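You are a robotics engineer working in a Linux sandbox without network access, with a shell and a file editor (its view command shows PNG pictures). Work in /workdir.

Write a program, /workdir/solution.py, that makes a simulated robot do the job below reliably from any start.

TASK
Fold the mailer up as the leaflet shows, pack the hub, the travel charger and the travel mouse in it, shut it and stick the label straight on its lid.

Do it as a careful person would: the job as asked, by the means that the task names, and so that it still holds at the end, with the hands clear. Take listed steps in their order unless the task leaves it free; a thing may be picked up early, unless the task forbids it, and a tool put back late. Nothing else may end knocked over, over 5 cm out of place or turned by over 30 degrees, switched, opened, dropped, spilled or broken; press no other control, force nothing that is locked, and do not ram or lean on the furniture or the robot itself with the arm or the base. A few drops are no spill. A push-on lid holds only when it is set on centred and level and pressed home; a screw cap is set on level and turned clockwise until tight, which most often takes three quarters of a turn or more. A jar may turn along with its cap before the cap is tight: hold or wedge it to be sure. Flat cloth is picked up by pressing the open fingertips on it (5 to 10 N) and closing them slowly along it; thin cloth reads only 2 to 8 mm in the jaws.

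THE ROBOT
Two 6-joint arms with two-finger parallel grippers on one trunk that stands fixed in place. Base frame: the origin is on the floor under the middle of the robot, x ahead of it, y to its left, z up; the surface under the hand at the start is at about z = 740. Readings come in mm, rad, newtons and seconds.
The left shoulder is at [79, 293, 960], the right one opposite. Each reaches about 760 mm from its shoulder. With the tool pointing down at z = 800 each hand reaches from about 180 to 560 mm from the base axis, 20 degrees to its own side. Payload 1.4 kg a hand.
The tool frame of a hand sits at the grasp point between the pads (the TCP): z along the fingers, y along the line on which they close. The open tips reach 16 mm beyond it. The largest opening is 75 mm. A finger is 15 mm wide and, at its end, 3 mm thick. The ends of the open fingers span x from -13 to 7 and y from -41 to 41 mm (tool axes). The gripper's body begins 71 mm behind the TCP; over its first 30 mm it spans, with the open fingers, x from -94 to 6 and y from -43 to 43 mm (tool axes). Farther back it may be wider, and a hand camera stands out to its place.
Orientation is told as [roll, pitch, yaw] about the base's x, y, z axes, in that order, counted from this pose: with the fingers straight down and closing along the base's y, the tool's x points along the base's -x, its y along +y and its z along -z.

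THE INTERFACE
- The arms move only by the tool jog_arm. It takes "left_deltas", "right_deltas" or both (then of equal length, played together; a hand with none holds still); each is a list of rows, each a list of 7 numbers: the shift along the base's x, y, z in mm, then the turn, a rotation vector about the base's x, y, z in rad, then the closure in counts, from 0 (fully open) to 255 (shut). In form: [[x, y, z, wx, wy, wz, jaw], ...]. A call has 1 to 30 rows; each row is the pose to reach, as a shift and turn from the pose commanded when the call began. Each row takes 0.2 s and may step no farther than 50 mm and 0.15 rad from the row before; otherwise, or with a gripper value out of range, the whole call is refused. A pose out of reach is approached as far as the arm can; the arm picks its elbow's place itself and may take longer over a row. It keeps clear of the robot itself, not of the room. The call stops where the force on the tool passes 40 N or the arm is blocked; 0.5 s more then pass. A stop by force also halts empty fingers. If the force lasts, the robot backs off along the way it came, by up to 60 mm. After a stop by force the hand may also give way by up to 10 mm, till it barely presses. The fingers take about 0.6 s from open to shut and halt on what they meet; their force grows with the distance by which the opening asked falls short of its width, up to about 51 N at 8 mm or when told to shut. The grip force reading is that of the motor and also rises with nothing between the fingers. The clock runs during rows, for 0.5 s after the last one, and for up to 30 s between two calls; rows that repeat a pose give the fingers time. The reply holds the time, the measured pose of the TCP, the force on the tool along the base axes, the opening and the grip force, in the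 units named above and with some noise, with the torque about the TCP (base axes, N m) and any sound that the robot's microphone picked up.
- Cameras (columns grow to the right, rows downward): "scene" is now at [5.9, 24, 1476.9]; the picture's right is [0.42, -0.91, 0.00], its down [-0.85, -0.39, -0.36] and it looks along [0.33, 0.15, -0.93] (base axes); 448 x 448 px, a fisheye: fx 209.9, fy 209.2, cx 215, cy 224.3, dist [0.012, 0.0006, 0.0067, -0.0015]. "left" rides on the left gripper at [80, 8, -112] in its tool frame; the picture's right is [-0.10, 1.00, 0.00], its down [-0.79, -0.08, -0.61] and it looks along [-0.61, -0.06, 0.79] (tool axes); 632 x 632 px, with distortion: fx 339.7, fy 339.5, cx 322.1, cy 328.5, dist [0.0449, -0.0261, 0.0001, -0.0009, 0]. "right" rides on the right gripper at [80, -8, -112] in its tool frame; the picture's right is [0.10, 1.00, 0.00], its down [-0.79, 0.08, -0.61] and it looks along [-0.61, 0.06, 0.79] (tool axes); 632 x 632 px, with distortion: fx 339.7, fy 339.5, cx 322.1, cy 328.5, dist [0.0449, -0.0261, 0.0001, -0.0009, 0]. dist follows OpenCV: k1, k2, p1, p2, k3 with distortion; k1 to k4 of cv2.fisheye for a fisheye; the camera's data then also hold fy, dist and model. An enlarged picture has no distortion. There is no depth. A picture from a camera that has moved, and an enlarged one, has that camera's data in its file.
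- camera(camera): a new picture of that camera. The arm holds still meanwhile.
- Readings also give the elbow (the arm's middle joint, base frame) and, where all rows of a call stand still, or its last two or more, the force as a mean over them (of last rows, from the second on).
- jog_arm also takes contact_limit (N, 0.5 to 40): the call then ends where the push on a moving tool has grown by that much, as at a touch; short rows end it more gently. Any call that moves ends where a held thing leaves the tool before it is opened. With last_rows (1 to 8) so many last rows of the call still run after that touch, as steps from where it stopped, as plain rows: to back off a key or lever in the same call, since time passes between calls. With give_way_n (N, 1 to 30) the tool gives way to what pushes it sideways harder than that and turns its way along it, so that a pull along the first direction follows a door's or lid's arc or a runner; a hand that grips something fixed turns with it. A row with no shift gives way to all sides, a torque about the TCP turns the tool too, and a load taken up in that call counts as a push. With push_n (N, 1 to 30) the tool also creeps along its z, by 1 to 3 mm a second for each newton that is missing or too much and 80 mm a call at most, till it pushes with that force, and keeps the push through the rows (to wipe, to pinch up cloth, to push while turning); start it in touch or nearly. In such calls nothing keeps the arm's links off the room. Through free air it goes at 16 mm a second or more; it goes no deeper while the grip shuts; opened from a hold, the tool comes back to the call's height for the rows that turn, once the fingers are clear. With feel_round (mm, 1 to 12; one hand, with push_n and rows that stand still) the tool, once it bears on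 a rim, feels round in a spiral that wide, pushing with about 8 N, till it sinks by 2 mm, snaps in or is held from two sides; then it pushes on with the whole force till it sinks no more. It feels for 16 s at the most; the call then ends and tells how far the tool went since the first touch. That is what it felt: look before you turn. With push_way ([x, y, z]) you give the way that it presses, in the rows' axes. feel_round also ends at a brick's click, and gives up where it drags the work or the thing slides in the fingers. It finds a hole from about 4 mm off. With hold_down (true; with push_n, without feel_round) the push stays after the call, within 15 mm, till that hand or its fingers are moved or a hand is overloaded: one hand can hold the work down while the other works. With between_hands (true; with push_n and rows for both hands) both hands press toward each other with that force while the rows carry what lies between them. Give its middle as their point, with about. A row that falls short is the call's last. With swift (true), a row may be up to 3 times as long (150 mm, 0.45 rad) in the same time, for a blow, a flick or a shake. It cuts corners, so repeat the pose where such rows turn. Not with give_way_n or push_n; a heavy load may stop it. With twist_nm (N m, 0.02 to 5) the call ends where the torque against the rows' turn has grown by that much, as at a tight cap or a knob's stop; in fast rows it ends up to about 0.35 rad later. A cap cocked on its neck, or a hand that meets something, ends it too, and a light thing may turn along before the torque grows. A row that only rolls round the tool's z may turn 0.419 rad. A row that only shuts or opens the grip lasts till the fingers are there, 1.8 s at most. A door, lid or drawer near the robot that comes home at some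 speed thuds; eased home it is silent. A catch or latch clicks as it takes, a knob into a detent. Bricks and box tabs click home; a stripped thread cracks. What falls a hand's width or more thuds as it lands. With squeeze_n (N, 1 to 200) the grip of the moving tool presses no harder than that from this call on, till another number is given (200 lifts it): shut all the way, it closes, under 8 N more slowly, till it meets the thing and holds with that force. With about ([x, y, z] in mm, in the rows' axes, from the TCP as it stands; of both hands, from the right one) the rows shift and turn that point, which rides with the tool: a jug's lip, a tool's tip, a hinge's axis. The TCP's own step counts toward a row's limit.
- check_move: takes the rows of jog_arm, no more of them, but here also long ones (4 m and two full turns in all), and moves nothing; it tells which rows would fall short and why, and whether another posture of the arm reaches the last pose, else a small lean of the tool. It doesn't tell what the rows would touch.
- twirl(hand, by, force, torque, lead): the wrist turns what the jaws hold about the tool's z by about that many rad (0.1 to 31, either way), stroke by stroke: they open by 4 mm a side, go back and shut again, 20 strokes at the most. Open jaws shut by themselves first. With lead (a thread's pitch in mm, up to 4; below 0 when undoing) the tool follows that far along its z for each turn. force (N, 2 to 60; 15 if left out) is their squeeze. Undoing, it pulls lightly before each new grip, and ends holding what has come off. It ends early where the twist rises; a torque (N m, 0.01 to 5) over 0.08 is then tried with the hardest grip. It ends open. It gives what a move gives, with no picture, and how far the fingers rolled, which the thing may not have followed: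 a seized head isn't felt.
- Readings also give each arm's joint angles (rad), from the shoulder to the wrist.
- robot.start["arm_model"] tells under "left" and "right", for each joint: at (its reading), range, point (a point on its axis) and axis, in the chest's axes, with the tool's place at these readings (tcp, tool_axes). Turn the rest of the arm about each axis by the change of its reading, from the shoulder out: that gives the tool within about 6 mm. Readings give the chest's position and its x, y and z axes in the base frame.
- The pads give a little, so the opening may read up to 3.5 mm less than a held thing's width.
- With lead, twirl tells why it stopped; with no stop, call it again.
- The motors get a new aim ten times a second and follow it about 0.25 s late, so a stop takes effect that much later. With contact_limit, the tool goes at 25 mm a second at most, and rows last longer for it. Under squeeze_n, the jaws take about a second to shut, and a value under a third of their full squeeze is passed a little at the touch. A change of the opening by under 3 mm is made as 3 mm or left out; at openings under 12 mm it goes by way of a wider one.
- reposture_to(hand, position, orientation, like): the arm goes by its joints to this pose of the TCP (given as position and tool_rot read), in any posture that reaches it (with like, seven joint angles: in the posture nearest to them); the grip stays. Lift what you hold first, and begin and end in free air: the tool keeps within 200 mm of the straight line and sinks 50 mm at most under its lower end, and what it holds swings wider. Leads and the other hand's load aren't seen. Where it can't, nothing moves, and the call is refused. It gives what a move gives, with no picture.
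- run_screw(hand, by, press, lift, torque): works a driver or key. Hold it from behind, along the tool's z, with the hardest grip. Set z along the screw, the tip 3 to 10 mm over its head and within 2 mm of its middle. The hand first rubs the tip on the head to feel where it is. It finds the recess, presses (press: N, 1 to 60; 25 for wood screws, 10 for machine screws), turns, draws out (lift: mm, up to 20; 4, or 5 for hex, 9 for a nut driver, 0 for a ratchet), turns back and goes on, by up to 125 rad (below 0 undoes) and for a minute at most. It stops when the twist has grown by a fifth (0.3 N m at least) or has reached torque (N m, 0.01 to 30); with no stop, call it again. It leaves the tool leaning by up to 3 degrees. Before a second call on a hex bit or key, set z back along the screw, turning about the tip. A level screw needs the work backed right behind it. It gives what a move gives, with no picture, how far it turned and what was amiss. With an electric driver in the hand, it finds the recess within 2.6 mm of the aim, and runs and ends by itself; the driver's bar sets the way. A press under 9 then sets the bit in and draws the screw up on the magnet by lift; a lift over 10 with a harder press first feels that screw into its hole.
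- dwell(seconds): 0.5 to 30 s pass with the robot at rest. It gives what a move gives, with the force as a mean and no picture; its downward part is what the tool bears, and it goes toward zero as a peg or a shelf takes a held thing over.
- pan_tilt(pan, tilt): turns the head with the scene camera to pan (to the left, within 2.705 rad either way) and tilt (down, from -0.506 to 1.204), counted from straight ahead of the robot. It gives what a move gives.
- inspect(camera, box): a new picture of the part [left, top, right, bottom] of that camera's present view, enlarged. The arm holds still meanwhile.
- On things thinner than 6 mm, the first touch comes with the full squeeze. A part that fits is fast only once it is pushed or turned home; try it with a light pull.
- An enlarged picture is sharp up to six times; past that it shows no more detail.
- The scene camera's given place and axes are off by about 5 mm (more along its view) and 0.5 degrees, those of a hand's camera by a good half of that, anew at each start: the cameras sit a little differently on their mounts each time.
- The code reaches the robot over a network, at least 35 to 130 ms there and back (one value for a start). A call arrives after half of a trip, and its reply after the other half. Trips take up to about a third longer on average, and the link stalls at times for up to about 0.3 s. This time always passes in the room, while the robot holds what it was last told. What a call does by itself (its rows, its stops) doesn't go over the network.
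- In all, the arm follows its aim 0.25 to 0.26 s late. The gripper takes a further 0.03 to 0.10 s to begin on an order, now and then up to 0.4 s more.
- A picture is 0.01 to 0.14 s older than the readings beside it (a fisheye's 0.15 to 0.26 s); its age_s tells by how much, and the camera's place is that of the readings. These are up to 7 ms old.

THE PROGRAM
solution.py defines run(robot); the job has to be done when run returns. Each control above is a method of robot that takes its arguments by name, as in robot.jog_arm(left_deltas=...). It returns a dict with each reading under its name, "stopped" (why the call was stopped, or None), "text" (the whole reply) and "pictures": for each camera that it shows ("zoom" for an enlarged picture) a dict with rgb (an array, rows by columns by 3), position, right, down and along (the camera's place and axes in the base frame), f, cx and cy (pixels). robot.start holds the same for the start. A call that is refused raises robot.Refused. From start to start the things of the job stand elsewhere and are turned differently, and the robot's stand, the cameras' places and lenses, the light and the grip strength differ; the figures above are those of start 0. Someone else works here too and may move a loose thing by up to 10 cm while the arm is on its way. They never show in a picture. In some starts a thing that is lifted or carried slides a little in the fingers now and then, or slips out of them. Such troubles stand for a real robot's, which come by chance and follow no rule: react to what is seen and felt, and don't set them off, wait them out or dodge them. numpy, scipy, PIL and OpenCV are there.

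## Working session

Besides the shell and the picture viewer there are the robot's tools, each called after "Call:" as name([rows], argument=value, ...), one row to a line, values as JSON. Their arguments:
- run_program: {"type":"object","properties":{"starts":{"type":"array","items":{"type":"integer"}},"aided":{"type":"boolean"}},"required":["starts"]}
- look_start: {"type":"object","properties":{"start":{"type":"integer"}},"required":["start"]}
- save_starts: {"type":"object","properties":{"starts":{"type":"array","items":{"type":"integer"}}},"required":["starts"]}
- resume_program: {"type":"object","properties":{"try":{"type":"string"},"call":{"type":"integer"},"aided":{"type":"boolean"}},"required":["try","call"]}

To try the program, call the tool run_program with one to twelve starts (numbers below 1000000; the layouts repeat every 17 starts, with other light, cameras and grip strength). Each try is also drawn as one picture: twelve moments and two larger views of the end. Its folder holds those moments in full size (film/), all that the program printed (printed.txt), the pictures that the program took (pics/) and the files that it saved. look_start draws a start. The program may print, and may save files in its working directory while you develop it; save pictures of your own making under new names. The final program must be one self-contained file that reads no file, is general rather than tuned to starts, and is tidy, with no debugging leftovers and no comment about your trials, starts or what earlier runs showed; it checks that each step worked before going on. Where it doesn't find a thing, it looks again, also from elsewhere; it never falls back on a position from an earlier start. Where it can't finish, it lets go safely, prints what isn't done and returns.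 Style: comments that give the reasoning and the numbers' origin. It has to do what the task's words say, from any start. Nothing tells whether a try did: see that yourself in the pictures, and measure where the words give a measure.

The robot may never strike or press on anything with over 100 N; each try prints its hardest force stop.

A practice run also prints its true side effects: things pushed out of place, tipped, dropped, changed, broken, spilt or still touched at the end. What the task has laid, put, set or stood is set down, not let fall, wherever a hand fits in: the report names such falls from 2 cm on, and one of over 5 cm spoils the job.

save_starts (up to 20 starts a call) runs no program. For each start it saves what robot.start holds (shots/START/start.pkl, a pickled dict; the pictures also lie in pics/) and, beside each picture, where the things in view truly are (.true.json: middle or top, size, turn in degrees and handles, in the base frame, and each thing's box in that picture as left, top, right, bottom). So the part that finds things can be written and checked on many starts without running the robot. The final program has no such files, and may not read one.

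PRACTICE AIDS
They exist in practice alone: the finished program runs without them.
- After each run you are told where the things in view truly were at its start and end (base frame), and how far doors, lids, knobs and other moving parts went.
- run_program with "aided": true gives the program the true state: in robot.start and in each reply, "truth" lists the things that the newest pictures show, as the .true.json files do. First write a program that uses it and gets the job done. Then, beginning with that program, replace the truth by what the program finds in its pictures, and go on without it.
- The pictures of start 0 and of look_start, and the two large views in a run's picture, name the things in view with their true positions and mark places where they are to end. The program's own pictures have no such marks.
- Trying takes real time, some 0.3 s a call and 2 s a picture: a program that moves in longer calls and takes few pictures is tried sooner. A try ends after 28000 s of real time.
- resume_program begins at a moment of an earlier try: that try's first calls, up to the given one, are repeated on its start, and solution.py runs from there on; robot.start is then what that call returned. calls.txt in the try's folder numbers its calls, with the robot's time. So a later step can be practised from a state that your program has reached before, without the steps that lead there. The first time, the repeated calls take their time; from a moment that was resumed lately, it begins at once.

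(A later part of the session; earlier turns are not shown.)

Call:
run_program(starts=[106,108,110,111,114,115,107,112,113,117,118,119], aided=true)

```text
start 106: the program ran to its end; ended at 993 s after 570 calls; force stops 0; side effects: none; picture: runs/105_start106/film.png
truly, at the start (base frame, mm): mailer middle [394.0, -4.0, 741.0], turned -104.0 degrees; hub middle [432.0, 314.0, 748.0], turned 101.0 degrees; mailer inside top [397.0, -5.0, 743.0], turned -104.0 degrees; travel charger middle [374.0, -386.0, 751.0], turned -171.0 degrees; travel mouse middle [529.0, 340.0, 752.0], turned -67.0 degrees; label middle [494.0, -256.0, 815.0], turned -119.0 degrees; mailer right wall top middle [354.0, -163.0, 741.0], turned to 0.0 degrees (shut 90.0, open 0.0); mailer right outer wall middle [361.0, -132.0, 741.0], turned to -0.0 degrees (shut 90.0, open 0.0); mailer right inner wall middle [346.0, -194.0, 741.0], turned to 0.0 degrees (shut 90.0, open 0.0); mailer left front ear middle [343.0, 137.0, 741.0], turned to -0.0 degrees (shut 90.0, open 0.0); mailer right back ear middle [444.0, -146.0, 741.0], turned to 0.0 degrees (shut 90.0, open 0.0); mailer right front ear middle [282.0, -105.0, 741.0], turned to -0.0 degrees (shut 90.0, open 0.0); mailer front wall middle [311.0, 16.0, 741.0], turned to 0.0 degrees (shut 90.0, open 0.0); mailer left outer wall middle [426.0, 124.0, 741.0], turned to -0.0 degrees (shut 90.0, open 0.0); mailer left wall top middle [433.0, 155.0, 741.0], turned to 0.0 degrees (shut 90.0, open 0.0); mailer left inner wall middle [441.0, 185.0, 741.0], turned to 0.0 degrees (shut 90.0, open 0.0)
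truly, at the end (base frame, mm): mailer middle [359.0, -11.0, 741.0], turned -89.0 degrees; travel charger middle [345.0, -58.0, 754.0], turned -86.0 degrees; label middle [361.0, -32.0, 801.0], turned -90.0 degrees; orange clip caddy middle [340.0, 400.0, 759.0], turned -84.0 degrees; label feeder middle [518.0, -279.0, 777.0], turned -111.0 degrees; mailer right wall top middle [360.0, -111.0, 799.0], turned to 81.0 degrees (shut 90.0, open 0.0); mailer right front ear middle [328.0, -111.0, 769.0], turned to 89.5 degrees (shut 90.0, open 0.0); mailer right outer wall middle [360.0, -114.0, 770.0], turned to 89.6 degrees (shut 90.0, open 0.0); mailer right lid wing middle [359.0, -103.0, 778.0], turned to 90.7 degrees (shut 90.0, open 0.0); mailer right inner wall middle [360.0, -107.0, 772.0], turned to 98.2 degrees (shut 90.0, open 0.0); mailer left wall top middle [358.0, 89.0, 799.0], turned to 82.4 degrees (shut 90.0, open 0.0); mailer left front ear middle [326.0, 89.0, 769.0], turned to 89.5 degrees (shut 90.0, open 0.0); mailer left outer wall middle [358.0, 93.0, 770.0], turned to 89.6 degrees (shut 90.0, open 0.0); mailer left inner wall middle [358.0, 86.0, 771.0], turned to 96.8 degrees (shut 90.0, open 0.0); mailer left lid wing middle [357.0, 80.0, 778.0], turned to 92.1 degrees (shut 90.0, open 0.0); mailer left back ear middle [389.0, 90.0, 768.0], turned to 89.5 degrees (shut 90.0, open 0.0)
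truly, parts that move: mailer right wall top turns from 90 (shut) to 0 (open) degrees: 0 at the start, -0.2 to 99.1 on the way, 81 at the end; mailer right outer wall turns from 90 (shut) to 0 (open) degrees: -0 at the start, -0 to 90.5 on the way, 89.6 at the end; mailer right inner wall turns from 90 (shut) to 0 (open) degrees: 0 at the start, 0 to 109.5 on the way, 98.2 at the end; mailer left front ear turns from 90 (shut) to 0 (open) degrees: -0 at the start, -52.8 to 161.3 on the way, 89.5 at the end; mailer right back ear turns from 90 (shut) to 0 (open) degrees: 0 at the start, -5.4 to 143.6 on the way, 89.5 at the end; mailer right front ear turns from 90 (shut) to 0 (open) degrees: -0 at the start, -25.3 to 144.7 on the way, 89.5 at the end; mailer front wall turns from 90 (shut) to 0 (open) degrees: 0 at the start, -0.2 to 155.3 on the way, 89.1 at the end; mailer left outer wall turns from 90 (shut) to 0 (open) degrees: -0 at the start, -0 to 90.5 on the way, 89.6 at the end

start 108: the program ran to its end; ended at 872 s after 575 calls; force stops 0; side effects: none; picture: runs/105_start108/film.png
truly, at the start (base frame, mm): mailer middle [457.0, -67.0, 741.0], turned -159.0 degrees; hub middle [565.0, 141.0, 748.0], turned -79.0 degrees; mailer inside top [459.0, -71.0, 743.0], turned -159.0 degrees; travel charger middle [391.0, -544.0, 751.0], turned 140.0 degrees; travel mouse middle [327.0, 118.0, 752.0], turned -66.0 degrees; label middle [643.0, -379.0, 815.0], turned -118.0 degrees; orange clip caddy middle [340.0, 250.0, 759.0], turned -84.0 degrees; mailer right back ear middle [371.0, -190.0, 741.0], turned to 0.0 degrees (shut 90.0, open 0.0); mailer right lid wing middle [414.0, -266.0, 741.0], turned to 0.0 degrees (shut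 90.0, open 0.0); mailer right inner wall middle [275.0, -138.0, 741.0], turned to 0.0 degrees (shut 90.0, open 0.0); mailer right wall top middle [304.0, -127.0, 741.0], turned to 0.0 degrees (shut 90.0, open 0.0); mailer right outer wall middle [334.0, -115.0, 741.0], turned to -0.0 degrees (shut 90.0, open 0.0); mailer back wall middle [488.0, -146.0, 741.0], turned to -0.0 degrees (shut 90.0, open 0.0); mailer lid middle [518.0, -224.0, 741.0], turned to -0.0 degrees (shut 90.0, open 0.0); mailer right front ear middle [310.0, -35.0, 741.0], turned to -0.0 degrees (shut 90.0, open 0.0); mailer tuck flap middle [548.0, -298.0, 741.0], turned to -0.0 degrees (shut 90.0, open 0.0)
truly, at the end (base frame, mm): mailer middle [377.0, 20.0, 741.0], turned -91.0 degrees; hub middle [413.0, -22.0, 751.0], turned -89.0 degrees; mailer inside top [381.0, 20.0, 743.0], turned -91.0 degrees; travel charger middle [364.0, -26.0, 754.0], turned -89.0 degrees; travel mouse middle [344.0, 358.0, 752.0], turned -80.0 degrees; label middle [643.0, -379.0, 815.0], turned -118.0 degrees; orange clip caddy middle [340.0, 250.0, 759.0], turned -84.0 degrees; mailer left lid wing middle [431.0, 132.0, 854.0], turned to -1.3 degrees (shut 90.0, open 0.0); mailer left wall top middle [378.0, 120.0, 799.0], turned to 80.4 degrees (shut 90.0, open 0.0); mailer left outer wall middle [378.0, 123.0, 770.0], turned to 89.6 degrees (shut 90.0, open 0.0); mailer right lid wing middle [428.0, -94.0, 854.0], turned to 0.1 degrees (shut 90.0, open 0.0); mailer left inner wall middle [378.0, 116.0, 772.0], turned to 98.8 degrees (shut 90.0, open 0.0); mailer right wall top middle [376.0, -81.0, 799.0], turned to 80.3 degrees (shut 90.0, open 0.0); mailer right outer wall middle [376.0, -84.0, 770.0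], turned to 89.6 degrees (shut 90.0, open 0.0); mailer right inner wall middle [376.0, -77.0, 772.0], turned to 98.9 degrees (shut 90.0, open 0.0)
truly, parts that move: mailer right back ear turns from 90 (shut) to 0 (open) degrees: 0 at the start, -1 to 143 on the way, 89.5 at the end; mailer right lid wing turns from 90 (shut) to 0 (open) degrees: 0 at the start, 0 to 0.1 on the way, 0.1 at the end; mailer right inner wall turns from 90 (shut) to 0 (open) degrees: 0 at the start, 0 to 110.4 on the way, 98.9 at the end; mailer right wall top turns from 90 (shut) to 0 (open) degrees: 0 at the start, -0.1 to 98.5 on the way, 80.3 at the end; mailer right outer wall turns from 90 (shut) to 0 (open) degrees: -0 at the start, -0 to 90.4 on the way, 89.6 at the end; mailer back wall turns from 90 (shut) to 0 (open) degrees: -0 at the start, -0.9 to 89.4 on the way, 89.2 at the end; mailer lid turns from 90 (shut) to 0 (open) degrees: -0 at the start, -0.3 to 19.5 on the way, 6.1 at the end; mailer right front ear turns from 90 (shut) to 0 (open) degrees: -0 at the start, -27.8 to 145.9 on the way, 89.5 at the end
Trying again, as a move ended early (stopped in row 6 (left hand): the arm was blocked; the commanded pose is now the measured one).
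Trying again, as the travel mouse is out of reach.
Trying again, as the travel mouse is out of reach.

start 110: the program ran to its end; ended at 1094 s after 695 calls; force stops 1, the hardest at 47 N; side effects: none; picture: runs/105_start110/film.png
truly, at the start (base frame, mm): mailer middle [412.0, -159.0, 741.0], turned 19.0 degrees; hub middle [399.0, 338.0, 748.0], turned -67.0 degrees; mailer inside top [410.0, -156.0, 743.0], turned 19.0 degrees; travel charger middle [299.0, -445.0, 751.0], turned -27.0 degrees; travel mouse middle [463.0, 470.0, 752.0], turned 97.0 degrees; label middle [388.0, -397.0, 815.0], turned -81.0 degrees; mailer tuck flap middle [330.0, 75.0, 741.0], turned to -0.0 degrees (shut 90.0, open 0.0); mailer lid middle [356.0, 0.0, 741.0], turned to -0.0 degrees (shut 90.0, open 0.0); mailer left back ear middle [266.0, -121.0, 741.0], turned to 0.0 degrees (shut 90.0, open 0.0); mailer left outer wall middle [287.0, -203.0, 741.0], turned to -0.0 degrees (shut 90.0, open 0.0); mailer left wall top middle [257.0, -213.0, 741.0], turned to 0.0 degrees (shut 90.0, open 0.0); mailer left lid wing middle [249.0, -36.0, 741.0], turned to 0.0 degrees (shut 90.0, open 0.0); mailer right lid wing middle [463.0, 38.0, 741.0], turned to 0.0 degrees (shut 90.0, open 0.0); mailer left inner wall middle [227.0, -223.0, 741.0], turned to 0.0 degrees (shut 90.0, open 0.0); mailer back wall middle [384.0, -79.0, 741.0], turned to -0.0 degrees (shut 90.0, open 0.0); mailer left front ear middle [321.0, -279.0, 741.0], turned to -0.0 degrees (shut 90.0, open 0.0)
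truly, at the end (base frame, mm): mailer middle [365.0, -3.0, 741.0], turned -75.0 degrees; label middle [372.0, -22.0, 801.0], turned -76.0 degrees; orange clip caddy middle [290.0, 350.0, 759.0], turned -84.0 degrees; label feeder middle [422.0, -388.0, 777.0], turned -84.0 degrees; mailer left wall top middle [339.0, 94.0, 799.0], turned to 81.1 degrees (shut 90.0, open 0.0); mailer right front ear middle [360.0, -108.0, 769.0], turned to 89.5 degrees (shut 90.0, open 0.0); mailer right wall top middle [391.0, -100.0, 799.0], turned to 80.8 degrees (shut 90.0, open 0.0); mailer left outer wall middle [338.0, 97.0, 770.0], turned to 89.6 degrees (shut 90.0, open 0.0); mailer left front ear middle [308.0, 85.0, 769.0], turned to 89.5 degrees (shut 90.0, open 0.0); mailer left inner wall middle [340.0, 90.0, 772.0], turned to 98.1 degrees (shut 90.0, open 0.0); mailer left back ear middle [369.0, 102.0, 768.0], turned to 89.5 degrees (shut 90.0, open 0.0); mailer left lid wing middle [340.0, 84.0, 778.0], turned to 92.7 degrees (shut 90.0, open 0.0); mailer right outer wall middle [392.0, -103.0, 770.0], turned to 89.6 degrees (shut 90.0, open 0.0); mailer right lid wing middle [388.0, -92.0, 778.0], turned to 90.4 degrees (shut 90.0, open 0.0); mailer right inner wall middle [390.0, -96.0, 772.0], turned to 98.4 degrees (shut 90.0, open 0.0)
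truly, parts that move: mailer tuck flap turns from 90 (shut) to 0 (open) degrees: -0 at the start, -0 to 113.7 on the way, 91.7 at the end; mailer lid turns from 90 (shut) to 0 (open) degrees: -0 at the start, -25 to 88.2 on the way, 87.9 at the end; mailer left back ear turns from 90 (shut) to 0 (open) degrees: 0 at the start, -4.7 to 142.7 on the way, 89.5 at the end; mailer left outer wall turns from 90 (shut) to 0 (open) degrees: -0 at the start, -0.2 to 90.4 on the way, 89.6 at the end; mailer left wall top turns from 90 (shut) to 0 (open) degrees: 0 at the start, -0.2 to 98.6 on the way, 81.1 at the end; mailer left lid wing turns from 90 (shut) to 0 (open) degrees: 0 at the start, -2.9 to 156.5 on the way, 92.7 at the end; mailer right lid wing turns from 90 (shut) to 0 (open) degrees: 0 at the start, -0.5 to 154.6 on the way, 90.4 at the end; mailer left inner wall turns from 90 (shut) to 0 (open) degrees: 0 at the start, 0 to 112.5 on the way, 98.1 at the end

start 111: the program ran to its end; ended at 991 s after 595 calls; force stops 0; side effects: none; picture: runs/105_start111/film.png
truly, at the start (base frame, mm): mailer middle [388.0, -196.0, 741.0], turned -109.0 degrees; hub middle [471.0, 413.0, 748.0], turned -112.0 degrees; mailer inside top [392.0, -197.0, 743.0], turned -109.0 degrees; travel charger middle [336.0, -501.0, 751.0], turned -22.0 degrees; travel mouse middle [318.0, 129.0, 752.0], turned 85.0 degrees; label middle [508.0, -458.0, 815.0], turned -121.0 degrees; mailer right outer wall middle [344.0, -320.0, 741.0], turned to -0.0 degrees (shut 90.0, open 0.0); mailer right wall top middle [334.0, -350.0, 741.0], turned to 0.0 degrees (shut 90.0, open 0.0); mailer right front ear middle [268.0, -286.0, 741.0], turned to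 -0.0 degrees (shut 90.0, open 0.0); mailer right inner wall middle [324.0, -380.0, 741.0], turned to 0.0 degrees (shut 90.0, open 0.0); mailer left front ear middle [350.0, -50.0, 741.0], turned to -0.0 degrees (shut 90.0, open 0.0); mailer right back ear middle [426.0, -341.0, 741.0], turned to 0.0 degrees (shut 90.0, open 0.0); mailer front wall middle [308.0, -168.0, 741.0], turned to 0.0 degrees (shut 90.0, open 0.0); mailer back wall middle [468.0, -224.0, 741.0], turned to -0.0 degrees (shut 90.0, open 0.0); mailer left outer wall middle [431.0, -71.0, 741.0], turned to -0.0 degrees (shut 90.0, open 0.0); mailer left wall top middle [442.0, -41.0, 741.0], turned to 0.0 degrees (shut 90.0, open 0.0)
truly, at the end (base frame, mm): mailer middle [353.0, -11.0, 741.0], turned -89.0 degrees; travel charger middle [342.0, -54.0, 754.0], turned -89.0 degrees; label middle [351.0, -35.0, 801.0], turned -89.0 degrees; orange clip caddy middle [290.0, 300.0, 759.0], turned -84.0 degrees; label feeder middle [526.0, -481.0, 777.0], turned -112.0 degrees; mailer right wall top middle [354.0, -111.0, 799.0], turned to 80.5 degrees (shut 90.0, open 0.0); mailer right front ear middle [322.0, -112.0, 769.0], turned to 89.5 degrees (shut 90.0, open 0.0); mailer right outer wall middle [355.0, -115.0, 770.0], turned to 89.6 degrees (shut 90.0, open 0.0); mailer right lid wing middle [353.0, -103.0, 778.0], turned to 90.0 degrees (shut 90.0, open 0.0); mailer right inner wall middle [354.0, -108.0, 772.0], turned to 98.7 degrees (shut 90.0, open 0.0); mailer left wall top middle [351.0, 89.0, 799.0], turned to 81.0 degrees (shut 90.0, open 0.0); mailer left front ear middle [319.0, 88.0, 769.0], turned to 89.5 degrees (shut 90.0, open 0.0); mailer left outer wall middle [350.0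, 92.0, 770.0], turned to 89.6 degrees (shut 90.0, open 0.0); mailer left inner wall middle [351.0, 85.0, 772.0], turned to 98.2 degrees (shut 90.0, open 0.0); mailer left lid wing middle [350.0, 79.0, 778.0], turned to 94.5 degrees (shut 90.0, open 0.0); mailer left back ear middle [382.0, 89.0, 768.0], turned to 89.5 degrees (shut 90.0, open 0.0)
truly, parts that move: mailer right outer wall turns from 90 (shut) to 0 (open) degrees: -0 at the start, -0 to 90.5 on the way, 89.6 at the end; mailer right wall top turns from 90 (shut) to 0 (open) degrees: 0 at the start, -0.1 to 98 on the way, 80.5 at the end; mailer right front ear turns from 90 (shut) to 0 (open) degrees: -0 at the start, -27 to 144.9 on the way, 89.5 at the end; mailer right inner wall turns from 90 (shut) to 0 (open) degrees: 0 at the start, 0 to 104 on the way, 98.7 at the end; mailer left front ear turns from 90 (shut) to 0 (open) degrees: -0 at the start, -11.5 to 136.4 on the way, 89.5 at the end; mailer right back ear turns from 90 (shut) to 0 (open) degrees: 0 at the start, -1.1 to 143.3 on the way, 89.5 at the end; mailer front wall turns from 90 (shut) to 0 (open) degrees: 0 at the start, -1 to 147.7 on the way, 89.1 at the end; mailer back wall turns from 90 (shut) to 0 (open) degrees: -0 at the start, -1.8 to 91.4 on the way, 91.3 at the end

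start 114: the program ran to its end; ended at 744 s after 450 calls; force stops 0; side effects: kit box front is still touched; picture: runs/105_start114/film.png
truly, at the start (base frame, mm): mailer middle [415.0, -124.0, 741.0], turned -105.0 degrees; hub middle [381.0, 288.0, 748.0], turned -59.0 degrees; mailer inside top [419.0, -125.0, 743.0], turned -105.0 degrees; travel charger middle [250.0, -357.0, 751.0], turned 58.0 degrees; travel mouse middle [288.0, 62.0, 752.0], turned 178.0 degrees; label middle [432.0, -462.0, 815.0], turned -102.0 degrees; mailer right inner wall middle [365.0, -313.0, 741.0], turned to 0.0 degrees (shut 90.0, open 0.0); mailer right wall top middle [373.0, -283.0, 741.0], turned to 0.0 degrees (shut 90.0, open 0.0); mailer right outer wall middle [382.0, -252.0, 741.0], turned to -0.0 degrees (shut 90.0, open 0.0); mailer right front ear middle [303.0, -224.0, 741.0], turned to -0.0 degrees (shut 90.0, open 0.0); mailer left front ear middle [366.0, 18.0, 741.0], turned to -0.0 degrees (shut 90.0, open 0.0); mailer front wall middle [333.0, -103.0, 741.0], turned to 0.0 degrees (shut 90.0, open 0.0); mailer right back ear middle [464.0, -267.0, 741.0], turned to 0.0 degrees (shut 90.0, open 0.0); mailer left outer wall middle [449.0, 3.0, 741.0], turned to -0.0 degrees (shut 90.0, open 0.0); label feeder middle [469.0, -469.0, 777.0], turned -102.0 degrees; mailer left wall top middle [457.0, 34.0, 741.0], turned to 0.0 degrees (shut 90.0, open 0.0)
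truly, at the end (base frame, mm): mailer middle [369.0, -28.0, 742.0], turned -96.0 degrees; hub middle [371.0, 374.0, 748.0], turned 53.0 degrees; mailer inside top [373.0, -29.0, 743.0], turned -96.0 degrees; travel charger middle [253.0, -375.0, 751.0], turned 28.0 degrees; mailer left inner wall middle [384.0, 113.0, 821.0], turned to 1.1 degrees (shut 90.0, open 0.0); mailer right wall top middle [358.0, -128.0, 799.0], turned to 80.7 degrees (shut 90.0, open 0.0); mailer right inner wall middle [358.0, -124.0, 772.0], turned to 98.5 degrees (shut 90.0, open 0.0); mailer right outer wall middle [358.0, -131.0, 770.0], turned to 89.6 degrees (shut 90.0, open 0.0); mailer front wall middle [312.0, -22.0, 770.0], turned to 89.5 degrees (shut 90.0, open 0.0); mailer left wall top middle [384.0, 110.0, 790.0], turned to 32.0 degrees (shut 90.0, open 0.0); mailer left outer wall middle [382.0, 92.0, 764.0], turned to 51.3 degrees (shut 90.0, open 0.0); mailer left front ear middle [348.0, 74.0, 769.0], turned to 90.4 degrees (shut 90.0, open 0.0); mailer left lid wing middle [436.0, 78.0, 854.0], turned to -1.4 degrees (shut 90.0, open 0.0); mailer left back ear middle [412.0, 70.0, 770.0], turned to 85.1 degrees (shut 90.0, open 0.0); mailer right lid wing middle [411.0, -146.0, 854.0], turned to -1.1 degrees (shut 90.0, open 0.0); mailer back wall middle [426.0, -34.0, 770.0], turned to 88.0 degrees (shut 90.0, open 0.0)
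truly, parts that move: mailer right inner wall turns from 90 (shut) to 0 (open) degrees: 0 at the start, 0 to 112.6 on the way, 98.5 at the end; mailer right wall top turns from 90 (shut) to 0 (open) degrees: 0 at the start, -0.2 to 99 on the way, 80.7 at the end; mailer right outer wall turns from 90 (shut) to 0 (open) degrees: -0 at the start, -0 to 90.5 on the way, 89.6 at the end; mailer right front ear turns from 90 (shut) to 0 (open) degrees: -0 at the start, -35.8 to 144.3 on the way, 89.5 at the end; mailer left front ear turns from 90 (shut) to 0 (open) degrees: -0 at the start, -16.4 to 159.9 on the way, 90.4 at the end; mailer front wall turns from 90 (shut) to 0 (open) degrees: 0 at the start, -4 to 150.5 on the way, 89.5 at the end; mailer right back ear turns from 90 (shut) to 0 (open) degrees: 0 at the start, -1.1 to 143.7 on the way, 89.5 at the end; mailer left outer wall turns from 90 (shut) to 0 (open) degrees: -0 at the start, -0 to 90.5 on the way, 51.3 at the end
Trying again, as the side wall's tabs didn't click.
Trying again, as a front ear doesn't fold in.

start 115: the program ran to its end; ended at 1030 s after 692 calls; force stops 0; side effects: none; picture: runs/105_start115/film.png
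truly, at the start (base frame, mm): mailer middle [428.0, 73.0, 741.0], turned -68.0 degrees; hub middle [637.0, 309.0, 748.0], turned -99.0 degrees; mailer inside top [431.0, 74.0, 743.0], turned -68.0 degrees; travel charger middle [435.0, -226.0, 751.0], turned -64.0 degrees; travel mouse middle [484.0, 335.0, 752.0], turned 107.0 degrees; label middle [588.0, -209.0, 815.0], turned -124.0 degrees; mailer left inner wall middle [354.0, 253.0, 741.0], turned to 0.0 degrees (shut 90.0, open 0.0); mailer left wall top middle [366.0, 224.0, 741.0], turned to 0.0 degrees (shut 90.0, open 0.0); mailer left outer wall middle [378.0, 195.0, 741.0], turned to -0.0 degrees (shut 90.0, open 0.0); mailer left front ear middle [303.0, 157.0, 741.0], turned to -0.0 degrees (shut 90.0, open 0.0); mailer right front ear middle [397.0, -75.0, 741.0], turned to -0.0 degrees (shut 90.0, open 0.0); mailer front wall middle [349.0, 41.0, 741.0], turned to 0.0 degrees (shut 90.0, open 0.0); mailer left back ear middle [458.0, 220.0, 741.0], turned to 0.0 degrees (shut 90.0, open 0.0); mailer right outer wall middle [477.0, -50.0, 741.0], turned to -0.0 degrees (shut 90.0, open 0.0); orange clip caddy middle [340.0, 450.0, 759.0], turned -84.0 degrees; mailer right wall top middle [489.0, -79.0, 741.0], turned to 0.0 degrees (shut 90.0, open 0.0)
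truly, at the end (base frame, mm): mailer middle [355.0, 9.0, 741.0], turned -89.0 degrees; travel charger middle [341.0, -38.0, 754.0], turned -88.0 degrees; label middle [357.0, -12.0, 801.0], turned -90.0 degrees; orange clip caddy middle [340.0, 450.0, 759.0], turned -84.0 degrees; mailer left wall top middle [354.0, 109.0, 799.0], turned to 79.9 degrees (shut 90.0, open 0.0); mailer left front ear middle [322.0, 108.0, 769.0], turned to 89.5 degrees (shut 90.0, open 0.0); mailer left outer wall middle [354.0, 112.0, 770.0], turned to 89.6 degrees (shut 90.0, open 0.0); mailer left lid wing middle [353.0, 100.0, 778.0], turned to 91.5 degrees (shut 90.0, open 0.0); mailer right wall top middle [356.0, -91.0, 799.0], turned to 80.1 degrees (shut 90.0, open 0.0); mailer left inner wall middle [354.0, 105.0, 772.0], turned to 99.3 degrees (shut 90.0, open 0.0); mailer left back ear middle [385.0, 109.0, 768.0], turned to 89.5 degrees (shut 90.0, open 0.0); mailer right front ear middle [324.0, -92.0, 769.0], turned to 89.5 degrees (shut 90.0, open 0.0); mailer right outer wall middle [356.0, -95.0, 770.0], turned to 89.6 degrees (shut 90.0, open 0.0); mailer right lid wing middle [355.0, -83.0, 778.0], turned to 91.1 degrees (shut 90.0, open 0.0); mailer right inner wall middle [356.0, -88.0, 772.0], turned to 99.1 degrees (shut 90.0, open 0.0)
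truly, parts that move: mailer left inner wall turns from 90 (shut) to 0 (open) degrees: 0 at the start, 0 to 105.8 on the way, 99.3 at the end; mailer left wall top turns from 90 (shut) to 0 (open) degrees: 0 at the start, -0.1 to 98.3 on the way, 79.9 at the end; mailer left outer wall turns from 90 (shut) to 0 (open) degrees: -0 at the start, -0.1 to 90.5 on the way, 89.6 at the end; mailer left front ear turns from 90 (shut) to 0 (open) degrees: -0 at the start, -27.9 to 147.4 on the way, 89.5 at the end; mailer right front ear turns from 90 (shut) to 0 (open) degrees: -0 at the start, -12.6 to 165.1 on the way, 89.5 at the end; mailer front wall turns from 90 (shut) to 0 (open) degrees: 0 at the start, -1.1 to 148.4 on the way, 89.1 at the end; mailer left back ear turns from 90 (shut) to 0 (open) degrees: 0 at the start, -1 to 140.1 on the way, 89.5 at the end; mailer right outer wall turns from 90 (shut) to 0 (open) degrees: -0 at the start, -0 to 90.4 on the way, 89.6 at the end
Trying again, as the left hand can't reach [652. 301. 775.].

start 107: the program ran to its end; ended at 596 s after 464 calls; force stops 1, the hardest at 55 N; side effects: kit box back is still touched; picture: runs/105_start107/film.png
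truly, at the start (base frame, mm): mailer middle [480.0, 81.0, 741.0], turned 146.0 degrees; hub middle [422.0, 402.0, 748.0], turned 172.0 degrees; mailer inside top [477.0, 78.0, 743.0], turned 146.0 degrees; travel charger middle [316.0, -321.0, 751.0], turned -165.0 degrees; travel mouse middle [503.0, 289.0, 752.0], turned 77.0 degrees; label middle [515.0, -237.0, 815.0], turned -97.0 degrees; mailer right lid wing middle [292.0, 2.0, 741.0], turned to 0.0 degrees (shut 90.0, open 0.0); mailer right wall top middle [343.0, 172.0, 741.0], turned to 0.0 degrees (shut 90.0, open 0.0); mailer right inner wall middle [317.0, 189.0, 741.0], turned to 0.0 degrees (shut 90.0, open 0.0); mailer right back ear middle [329.0, 80.0, 741.0], turned to 0.0 degrees (shut 90.0, open 0.0); mailer right outer wall middle [370.0, 154.0, 741.0], turned to -0.0 degrees (shut 90.0, open 0.0); mailer tuck flap middle [342.0, -126.0, 741.0], turned to -0.0 degrees (shut 90.0, open 0.0); mailer lid middle [386.0, -59.0, 741.0], turned to -0.0 degrees (shut 90.0, open 0.0); mailer right front ear middle [422.0, 220.0, 741.0], turned to -0.0 degrees (shut 90.0, open 0.0); mailer back wall middle [432.0, 10.0, 741.0], turned to -0.0 degrees (shut 90.0, open 0.0); mailer left lid wing middle [480.0, -123.0, 741.0], turned to 0.0 degrees (shut 90.0, open 0.0)
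truly, at the end (base frame, mm): mailer middle [358.0, 80.0, 757.0], turned -89.0 degrees; hub middle [422.0, 402.0, 748.0], turned 172.0 degrees; mailer inside top [362.0, 80.0, 758.0], turned -89.0 degrees; travel charger middle [376.0, -434.0, 751.0], turned -74.0 degrees; travel mouse middle [512.0, 468.0, 752.0], turned 70.0 degrees; label middle [515.0, -237.0, 815.0], turned -97.0 degrees; mailer back wall middle [441.0, 81.0, 741.0], turned to 16.4 degrees (shut 90.0, open 0.0); mailer front wall middle [311.0, 80.0, 801.0], turned to 88.5 degrees (shut 90.0, open 0.0); mailer left back ear middle [438.0, 206.0, 742.0], turned to 0.3 degrees (shut 90.0, open 0.0); mailer right front ear middle [307.0, -45.0, 801.0], turned to -12.8 degrees (shut 90.0, open 0.0); mailer lid middle [524.0, 82.0, 742.0], turned to 0.4 degrees (shut 90.0, open 0.0); mailer left lid wing middle [524.0, 195.0, 742.0], turned to 0.2 degrees (shut 90.0, open 0.0); mailer left outer wall middle [357.0, 212.0, 759.0], turned to 3.3 degrees (shut 90.0, open 0.0); mailer right outer wall middle [360.0, -52.0, 759.0], turned to 3.1 degrees (shut 90.0, open 0.0); mailer left wall top middle [357.0, 244.0, 761.0], turned to -0.1 degrees (shut 90.0, open 0.0); mailer left front ear middle [304.0, 204.0, 801.0], turned to -12.8 degrees (shut 90.0, open 0.0)
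truly, parts that move: mailer right lid wing turns from 90 (shut) to 0 (open) degrees: 0 at the start, 0 to 0 on the way, 0 at the end; mailer right wall top turns from 90 (shut) to 0 (open) degrees: 0 at the start, -0.1 to 0.2 on the way, -0.1 at the end; mailer right inner wall turns from 90 (shut) to 0 (open) degrees: 0 at the start, 0 to 0.2 on the way, 0.1 at the end; mailer right back ear turns from 90 (shut) to 0 (open) degrees: 0 at the start, 0 to 0.1 on the way, 0.1 at the end; mailer right outer wall turns from 90 (shut) to 0 (open) degrees: -0 at the start, -0 to 3.1 on the way, 3.1 at the end; mailer tuck flap turns from 90 (shut) to 0 (open) degrees: -0 at the start, -0.2 to -0 on the way, -0.2 at the end; mailer lid turns from 90 (shut) to 0 (open) degrees: -0 at the start, -1.6 to 10.9 on the way, 0.4 at the end; mailer right front ear turns from 90 (shut) to 0 (open) degrees: -0 at the start, -28.6 to -0 on the way, -12.8 at the end
Trying again, as a move ended early (out of reach).
Trying again, as a move ended early (out of reach).

start 112: the program ran to its end; ended at 986 s after 549 calls; force stops 0; side effects: none; picture: runs/105_start112/film.png
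truly, at the start (base frame, mm): mailer middle [463.0, -139.0, 741.0], turned 34.0 degrees; hub middle [600.0, 290.0, 748.0], turned -77.0 degrees; mailer inside top [461.0, -135.0, 743.0], turned 34.0 degrees; travel charger middle [447.0, -354.0, 751.0], turned 97.0 degrees; travel mouse middle [408.0, 263.0, 752.0], turned 101.0 degrees; label middle [676.0, -366.0, 815.0], turned -73.0 degrees; mailer tuck flap middle [324.0, 67.0, 741.0], turned to -0.0 degrees (shut 90.0, open 0.0); mailer left outer wall middle [354.0, -213.0, 741.0], turned to -0.0 degrees (shut 90.0, open 0.0); mailer left wall top middle [327.0, -230.0, 741.0], turned to -0.0 degrees (shut 90.0, open 0.0); mailer left back ear middle [313.0, -139.0, 741.0], turned to 0.0 degrees (shut 90.0, open 0.0); mailer left inner wall middle [301.0, -248.0, 741.0], turned to 0.0 degrees (shut 90.0, open 0.0); mailer lid middle [369.0, 1.0, 741.0], turned to -0.0 degrees (shut 90.0, open 0.0); mailer left front ear middle [406.0, -278.0, 741.0], turned to -0.0 degrees (shut 90.0, open 0.0); mailer right lid wing middle [462.0, 65.0, 741.0], turned to 0.0 degrees (shut 90.0, open 0.0); mailer back wall middle [416.0, -68.0, 741.0], turned to -0.0 degrees (shut 90.0, open 0.0); mailer left lid wing middle [275.0, -61.0, 741.0], turned to 0.0 degrees (shut 90.0, open 0.0)
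truly, at the end (base frame, mm): mailer middle [342.0, -8.0, 741.0], turned -89.0 degrees; label middle [338.0, -29.0, 801.0], turned -89.0 degrees; orange clip caddy middle [390.0, 350.0, 759.0], turned -84.0 degrees; mailer right wall top middle [344.0, -109.0, 799.0], turned to 80.2 degrees (shut 90.0, open 0.0); mailer left wall top middle [341.0, 92.0, 799.0], turned to 79.8 degrees (shut 90.0, open 0.0); mailer right front ear middle [312.0, -109.0, 769.0], turned to 89.5 degrees (shut 90.0, open 0.0); mailer right outer wall middle [344.0, -112.0, 770.0], turned to 89.6 degrees (shut 90.0, open 0.0); mailer right lid wing middle [343.0, -100.0, 778.0], turned to 90.5 degrees (shut 90.0, open 0.0); mailer right inner wall middle [344.0, -105.0, 772.0], turned to 99.0 degrees (shut 90.0, open 0.0); mailer left front ear middle [309.0, 91.0, 769.0], turned to 89.5 degrees (shut 90.0, open 0.0); mailer left outer wall middle [341.0, 95.0, 770.0], turned to 89.6 degrees (shut 90.0, open 0.0); mailer left inner wall middle [341.0, 88.0, 772.0], turned to 99.4 degrees (shut 90.0, open 0.0); mailer left lid wing middle [340.0, 83.0, 778.0], turned to 92.5 degrees (shut 90.0, open 0.0); mailer left back ear middle [372.0, 92.0, 768.0], turned to 89.5 degrees (shut 90.0, open 0.0)
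truly, parts that move: mailer tuck flap turns from 90 (shut) to 0 (open) degrees: -0 at the start, -1 to 111.6 on the way, 91.6 at the end; mailer left outer wall turns from 90 (shut) to 0 (open) degrees: -0 at the start, -0 to 90.4 on the way, 89.6 at the end; mailer left wall top turns from 90 (shut) to 0 (open) degrees: -0 at the start, -0.2 to 99.2 on the way, 79.8 at the end; mailer left back ear turns from 90 (shut) to 0 (open) degrees: 0 at the start, -5 to 141.4 on the way, 89.5 at the end; mailer left inner wall turns from 90 (shut) to 0 (open) degrees: 0 at the start, 0 to 112.2 on the way, 99.4 at the end; mailer lid turns from 90 (shut) to 0 (open) degrees: -0 at the start, -23.1 to 88.2 on the way, 87.9 at the end; mailer left front ear turns from 90 (shut) to 0 (open) degrees: -0 at the start, -12.9 to 163.2 on the way, 89.5 at the end; mailer right lid wing turns from 90 (shut) to 0 (open) degrees: 0 at the start, -1.4 to 153.2 on the way, 90.5 at the end

start 113: the program ran to its end; ended at 969 s after 539 calls; force stops 0; side effects: none; picture: runs/105_start113/film.png
truly, at the start (base frame, mm): mailer middle [438.0, -112.0, 741.0], turned -58.0 degrees; hub middle [386.0, 141.0, 748.0], turned 24.0 degrees; mailer inside top [442.0, -109.0, 743.0], turned -58.0 degrees; travel charger middle [312.0, -460.0, 751.0], turned -16.0 degrees; travel mouse middle [544.0, 191.0, 752.0], turned -13.0 degrees; label middle [460.0, -405.0, 815.0], turned -118.0 degrees; mailer left front ear middle [301.0, -51.0, 741.0], turned to -0.0 degrees (shut 90.0, open 0.0); mailer left inner wall middle [334.0, 54.0, 741.0], turned to 0.0 degrees (shut 90.0, open 0.0); mailer left wall top middle [351.0, 27.0, 741.0], turned to 0.0 degrees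 (shut 90.0, open 0.0); mailer left outer wall middle [368.0, 0.0, 741.0], turned to -0.0 degrees (shut 90.0, open 0.0); mailer front wall middle [367.0, -157.0, 741.0], turned to 0.0 degrees (shut 90.0, open 0.0); mailer right front ear middle [434.0, -262.0, 741.0], turned to -0.0 degrees (shut 90.0, open 0.0); mailer left back ear middle [443.0, 39.0, 741.0], turned to 0.0 degrees (shut 90.0, open 0.0); mailer right outer wall middle [509.0, -223.0, 741.0], turned to -0.0 degrees (shut 90.0, open 0.0); label feeder middle [493.0, -423.0, 777.0], turned -118.0 degrees; mailer back wall middle [510.0, -66.0, 741.0], turned to -0.0 degrees (shut 90.0, open 0.0)
truly, at the end (base frame, mm): mailer middle [354.0, -8.0, 741.0], turned -90.0 degrees; travel charger middle [339.0, -55.0, 754.0], turned 93.0 degrees; label middle [354.0, -32.0, 801.0], turned -89.0 degrees; orange clip caddy middle [340.0, 300.0, 759.0], turned -84.0 degrees; label feeder middle [493.0, -423.0, 777.0], turned -118.0 degrees; mailer right wall top middle [355.0, -108.0, 799.0], turned to 80.1 degrees (shut 90.0, open 0.0); mailer right front ear middle [323.0, -109.0, 769.0], turned to 89.5 degrees (shut 90.0, open 0.0); mailer right outer wall middle [355.0, -112.0, 770.0], turned to 89.6 degrees (shut 90.0, open 0.0); mailer right lid wing middle [354.0, -100.0, 778.0], turned to 91.0 degrees (shut 90.0, open 0.0); mailer right inner wall middle [355.0, -105.0, 772.0], turned to 99.0 degrees (shut 90.0, open 0.0); mailer left wall top middle [354.0, 92.0, 799.0], turned to 80.3 degrees (shut 90.0, open 0.0); mailer left front ear middle [322.0, 92.0, 769.0], turned to 89.5 degrees (shut 90.0, open 0.0); mailer left outer wall middle [354.0, 95.0, 770.0], turned to 89.6 degrees (shut 90.0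, open 0.0); mailer left inner wall middle [354.0, 88.0, 772.0], turned to 98.9 degrees (shut 90.0, open 0.0); mailer left lid wing middle [353.0, 83.0, 778.0], turned to 93.1 degrees (shut 90.0, open 0.0)
truly, parts that move: mailer left front ear turns from 90 (shut) to 0 (open) degrees: -0 at the start, -47.5 to 154.2 on the way, 89.5 at the end; mailer left inner wall turns from 90 (shut) to 0 (open) degrees: 0 at the start, 0 to 115.2 on the way, 98.9 at the end; mailer left wall top turns from 90 (shut) to 0 (open) degrees: 0 at the start, -0.2 to 98.1 on the way, 80.3 at the end; mailer left outer wall turns from 90 (shut) to 0 (open) degrees: -0 at the start, -0.1 to 90.5 on the way, 89.6 at the end; mailer front wall turns from 90 (shut) to 0 (open) degrees: 0 at the start, -0.1 to 153.7 on the way, 89.1 at the end; mailer right front ear turns from 90 (shut) to 0 (open) degrees: -0 at the start, -21.9 to 144.9 on the way, 89.5 at the end; mailer left back ear turns from 90 (shut) to 0 (open) degrees: 0 at the start, -1.1 to 144.9 on the way, 89.5 at the end; mailer right outer wall turns from 90 (shut) to 0 (open) degrees: -0 at the start, -0 to 90.5 on the way, 89.6 at the end

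start 117: the program ran to its end; ended at 1040 s after 588 calls; force stops 0; side effects: none; picture: runs/105_start117/film.png
truly, at the start (base frame, mm): mailer middle [440.0, -98.0, 741.0], turned 162.0 degrees; hub middle [528.0, 287.0, 748.0], turned 153.0 degrees; mailer inside top [439.0, -102.0, 743.0], turned 162.0 degrees; travel charger middle [486.0, -411.0, 751.0], turned 11.0 degrees; travel mouse middle [326.0, 215.0, 752.0], turned -22.0 degrees; label middle [600.0, -354.0, 815.0], turned -86.0 degrees; mailer back wall middle [414.0, -180.0, 741.0], turned to -0.0 degrees (shut 90.0, open 0.0); mailer right back ear middle [296.0, -140.0, 741.0], turned to 0.0 degrees (shut 90.0, open 0.0); mailer right lid wing middle [281.0, -225.0, 741.0], turned to 0.0 degrees (shut 90.0, open 0.0); mailer lid middle [388.0, -259.0, 741.0], turned to -0.0 degrees (shut 90.0, open 0.0); mailer right outer wall middle [315.0, -58.0, 741.0], turned to -0.0 degrees (shut 90.0, open 0.0); mailer tuck flap middle [364.0, -335.0, 741.0], turned to -0.0 degrees (shut 90.0, open 0.0); mailer right wall top middle [284.0, -48.0, 741.0], turned to 0.0 degrees (shut 90.0, open 0.0); mailer right inner wall middle [255.0, -38.0, 741.0], turned to 0.0 degrees (shut 90.0, open 0.0); mailer right front ear middle [347.0, 20.0, 741.0], turned to -0.0 degrees (shut 90.0, open 0.0); mailer left lid wing middle [496.0, -294.0, 741.0], turned to 0.0 degrees (shut 90.0, open 0.0)
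truly, at the end (base frame, mm): mailer middle [378.0, -26.0, 741.0], turned -89.0 degrees; label middle [377.0, -48.0, 801.0], turned -90.0 degrees; orange clip caddy middle [290.0, 350.0, 759.0], turned -84.0 degrees; mailer right wall top middle [380.0, -127.0, 799.0], turned to 80.4 degrees (shut 90.0, open 0.0); mailer right front ear middle [348.0, -127.0, 769.0], turned to 89.5 degrees (shut 90.0, open 0.0); mailer right outer wall middle [380.0, -130.0, 770.0], turned to 89.6 degrees (shut 90.0, open 0.0); mailer right lid wing middle [379.0, -118.0, 778.0], turned to 91.5 degrees (shut 90.0, open 0.0); mailer right inner wall middle [380.0, -123.0, 772.0], turned to 98.8 degrees (shut 90.0, open 0.0); mailer left wall top middle [376.0, 74.0, 799.0], turned to 80.2 degrees (shut 90.0, open 0.0); mailer left front ear middle [344.0, 73.0, 769.0], turned to 89.5 degrees (shut 90.0, open 0.0); mailer left outer wall middle [376.0, 77.0, 770.0], turned to 89.6 degrees (shut 90.0, open 0.0)
truly, parts that move: mailer back wall turns from 90 (shut) to 0 (open) degrees: -0 at the start, -2.6 to 91.4 on the way, 91.3 at the end; mailer right back ear turns from 90 (shut) to 0 (open) degrees: 0 at the start, -1 to 144.4 on the way, 89.5 at the end; mailer right lid wing turns from 90 (shut) to 0 (open) degrees: 0 at the start, -1.7 to 155.7 on the way, 91.5 at the end; mailer lid turns from 90 (shut) to 0 (open) degrees: -0 at the start, -25.1 to 88.2 on the way, 87.9 at the end; mailer right outer wall turns from 90 (shut) to 0 (open) degrees: -0 at the start, -0 to 90.5 on the way, 89.6 at the end; mailer tuck flap turns from 90 (shut) to 0 (open) degrees: -0 at the start, -0.8 to 113.6 on the way, 91.7 at the end; mailer right wall top turns from 90 (shut) to 0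 (open) degrees: 0 at the start, -0.1 to 98.5 on the way, 80.4 at the end; mailer right inner wall turns from 90 (shut) to 0 (open) degrees: 0 at the start, 0 to 105.7 on the way, 98.8 at the end

start 118: the program ran to its end; ended at 946 s after 562 calls; force stops 0; side effects: none; picture: runs/105_start118/film.png
truly, at the start (base frame, mm): mailer middle [478.0, -76.0, 741.0], turned -122.0 degrees; hub middle [546.0, 299.0, 748.0], turned -76.0 degrees; mailer inside top [482.0, -78.0, 743.0], turned -122.0 degrees; travel charger middle [448.0, -389.0, 751.0], turned 128.0 degrees; travel mouse middle [392.0, 235.0, 752.0], turned 4.0 degrees; label middle [644.0, -365.0, 815.0], turned -122.0 degrees; mailer right inner wall middle [375.0, -242.0, 741.0], turned to 0.0 degrees (shut 90.0, open 0.0); mailer right wall top middle [392.0, -215.0, 741.0], turned to 0.0 degrees (shut 90.0, open 0.0); mailer right front ear middle [341.0, -138.0, 741.0], turned to -0.0 degrees (shut 90.0, open 0.0); mailer right outer wall middle [408.0, -188.0, 741.0], turned to -0.0 degrees (shut 90.0, open 0.0); mailer right back ear middle [483.0, -226.0, 741.0], turned to 0.0 degrees (shut 90.0, open 0.0); mailer front wall middle [406.0, -31.0, 741.0], turned to 0.0 degrees (shut 90.0, open 0.0); mailer left front ear middle [473.0, 74.0, 741.0], turned to -0.0 degrees (shut 90.0, open 0.0); mailer back wall middle [551.0, -121.0, 741.0], turned to -0.0 degrees (shut 90.0, open 0.0); mailer right lid wing middle [562.0, -261.0, 741.0], turned to 0.0 degrees (shut 90.0, open 0.0); mailer left outer wall middle [548.0, 36.0, 741.0], turned to -0.0 degrees (shut 90.0, open 0.0)
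truly, at the end (base frame, mm): mailer middle [355.0, 14.0, 741.0], turned -90.0 degrees; label middle [352.0, -7.0, 801.0], turned -90.0 degrees; orange clip caddy middle [390.0, 350.0, 759.0], turned -84.0 degrees; mailer left wall top middle [354.0, 114.0, 799.0], turned to 81.8 degrees (shut 90.0, open 0.0); mailer left front ear middle [322.0, 114.0, 769.0], turned to 89.5 degrees (shut 90.0, open 0.0); mailer left outer wall middle [354.0, 117.0, 770.0], turned to 89.6 degrees (shut 90.0, open 0.0); mailer right wall top middle [355.0, -87.0, 799.0], turned to 79.8 degrees (shut 90.0, open 0.0); mailer left lid wing middle [353.0, 105.0, 778.0], turned to 91.5 degrees (shut 90.0, open 0.0); mailer left inner wall middle [354.0, 110.0, 771.0], turned to 97.4 degrees (shut 90.0, open 0.0); mailer right front ear middle [323.0, -87.0, 769.0], turned to 89.5 degrees (shut 90.0, open 0.0); mailer left back ear middle [385.0, 114.0, 768.0], turned to 89.5 degrees (shut 90.0, open 0.0); mailer right outer wall middle [355.0, -90.0, 770.0], turned to 89.6 degrees (shut 90.0, open 0.0); mailer right lid wing middle [354.0, -78.0, 778.0], turned to 90.7 degrees (shut 90.0, open 0.0); mailer right inner wall middle [355.0, -83.0, 772.0], turned to 99.3 degrees (shut 90.0, open 0.0)
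truly, parts that move: mailer right inner wall turns from 90 (shut) to 0 (open) degrees: 0 at the start, 0 to 112 on the way, 99.3 at the end; mailer right wall top turns from 90 (shut) to 0 (open) degrees: 0 at the start, -0.2 to 98.7 on the way, 79.8 at the end; mailer right front ear turns from 90 (shut) to 0 (open) degrees: -0 at the start, -13 to 148.2 on the way, 89.5 at the end; mailer right outer wall turns from 90 (shut) to 0 (open) degrees: -0 at the start, -0 to 90.5 on the way, 89.6 at the end; mailer right back ear turns from 90 (shut) to 0 (open) degrees: 0 at the start, -5.1 to 139.7 on the way, 89.5 at the end; mailer front wall turns from 90 (shut) to 0 (open) degrees: 0 at the start, -1 to 148.7 on the way, 89.1 at the end; mailer left front ear turns from 90 (shut) to 0 (open) degrees: -0 at the start, -28.8 to 144.5 on the way, 89.5 at the end; mailer back wall turns from 90 (shut) to 0 (open) degrees: -0 at the start, -2.1 to 91.4 on the way, 91.3 at the end

start 119: the program ran to its end; ended at 998 s after 540 calls; force stops 0; side effects: none; picture: runs/105_start119/film.png
truly, at the start (base frame, mm): mailer middle [472.0, 66.0, 741.0], turned 54.0 degrees; hub middle [414.0, 405.0, 748.0], turned -14.0 degrees; mailer inside top [469.0, 69.0, 743.0], turned 54.0 degrees; travel charger middle [306.0, -187.0, 751.0], turned -113.0 degrees; travel mouse middle [601.0, 321.0, 752.0], turned -124.0 degrees; label middle [531.0, -356.0, 815.0], turned -105.0 degrees; mailer left inner wall middle [358.0, -91.0, 741.0], turned to 0.0 degrees (shut 90.0, open 0.0); mailer lid middle [336.0, 165.0, 741.0], turned to -0.0 degrees (shut 90.0, open 0.0); mailer left wall top middle [376.0, -66.0, 741.0], turned to 0.0 degrees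 (shut 90.0, open 0.0); mailer left outer wall middle [395.0, -40.0, 741.0], turned to -0.0 degrees (shut 90.0, open 0.0); mailer back wall middle [404.0, 116.0, 741.0], turned to -0.0 degrees (shut 90.0, open 0.0); mailer left back ear middle [331.0, 15.0, 741.0], turned to 0.0 degrees (shut 90.0, open 0.0); mailer tuck flap middle [272.0, 212.0, 741.0], turned to -0.0 degrees (shut 90.0, open 0.0); mailer right lid wing middle [402.0, 257.0, 741.0], turned to 0.0 degrees (shut 90.0, open 0.0); mailer left lid wing middle [269.0, 75.0, 741.0], turned to 0.0 degrees (shut 90.0, open 0.0); mailer right back ear middle [478.0, 217.0, 741.0], turned to 0.0 degrees (shut 90.0, open 0.0)
truly, at the end (base frame, mm): mailer middle [365.0, -8.0, 741.0], turned -89.0 degrees; travel charger middle [350.0, -52.0, 754.0], turned -87.0 degrees; label middle [366.0, -30.0, 801.0], turned -90.0 degrees; orange clip caddy middle [290.0, 400.0, 759.0], turned -84.0 degrees; label feeder middle [554.0, -370.0, 777.0], turned -98.0 degrees; mailer right wall top middle [366.0, -109.0, 799.0], turned to 80.3 degrees (shut 90.0, open 0.0); mailer right front ear middle [334.0, -109.0, 769.0], turned to 89.5 degrees (shut 90.0, open 0.0); mailer right outer wall middle [366.0, -112.0, 770.0], turned to 89.6 degrees (shut 90.0, open 0.0); mailer right lid wing middle [365.0, -100.0, 778.0], turned to 91.0 degrees (shut 90.0, open 0.0); mailer right inner wall middle [366.0, -105.0, 772.0], turned to 98.9 degrees (shut 90.0, open 0.0); mailer left wall top middle [364.0, 92.0, 799.0], turned to 80.2 degrees (shut 90.0, open 0.0); mailer left front ear middle [332.0, 91.0, 769.0], turned to 89.5 degrees (shut 90.0, open 0.0); mailer left outer wall middle [364.0, 95.0, 770.0], turned to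 89.6 degrees (shut 90.0, open 0.0); mailer left inner wall middle [364.0, 88.0, 772.0], turned to 98.9 degrees (shut 90.0, open 0.0); mailer left lid wing middle [363.0, 83.0, 778.0], turned to 91.1 degrees (shut 90.0, open 0.0)
truly, parts that move: mailer left inner wall turns from 90 (shut) to 0 (open) degrees: 0 at the start, 0 to 103.1 on the way, 98.9 at the end; mailer lid turns from 90 (shut) to 0 (open) degrees: -0 at the start, -25 to 88.2 on the way, 87.9 at the end; mailer left wall top turns from 90 (shut) to 0 (open) degrees: 0 at the start, -0.2 to 98.8 on the way, 80.2 at the end; mailer left outer wall turns from 90 (shut) to 0 (open) degrees: -0 at the start, -0.1 to 90.5 on the way, 89.6 at the end; mailer back wall turns from 90 (shut) to 0 (open) degrees: -0 at the start, -0.7 to 91.4 on the way, 91.3 at the end; mailer left back ear turns from 90 (shut) to 0 (open) degrees: 0 at the start, -5 to 143.6 on the way, 89.5 at the end; mailer tuck flap turns from 90 (shut) to 0 (open) degrees: -0 at the start, -0.2 to 113.4 on the way, 91.7 at the end; mailer right lid wing turns from 90 (shut) to 0 (open) degrees: 0 at the start, -0.7 to 154.1 on the way, 91 at the end
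```

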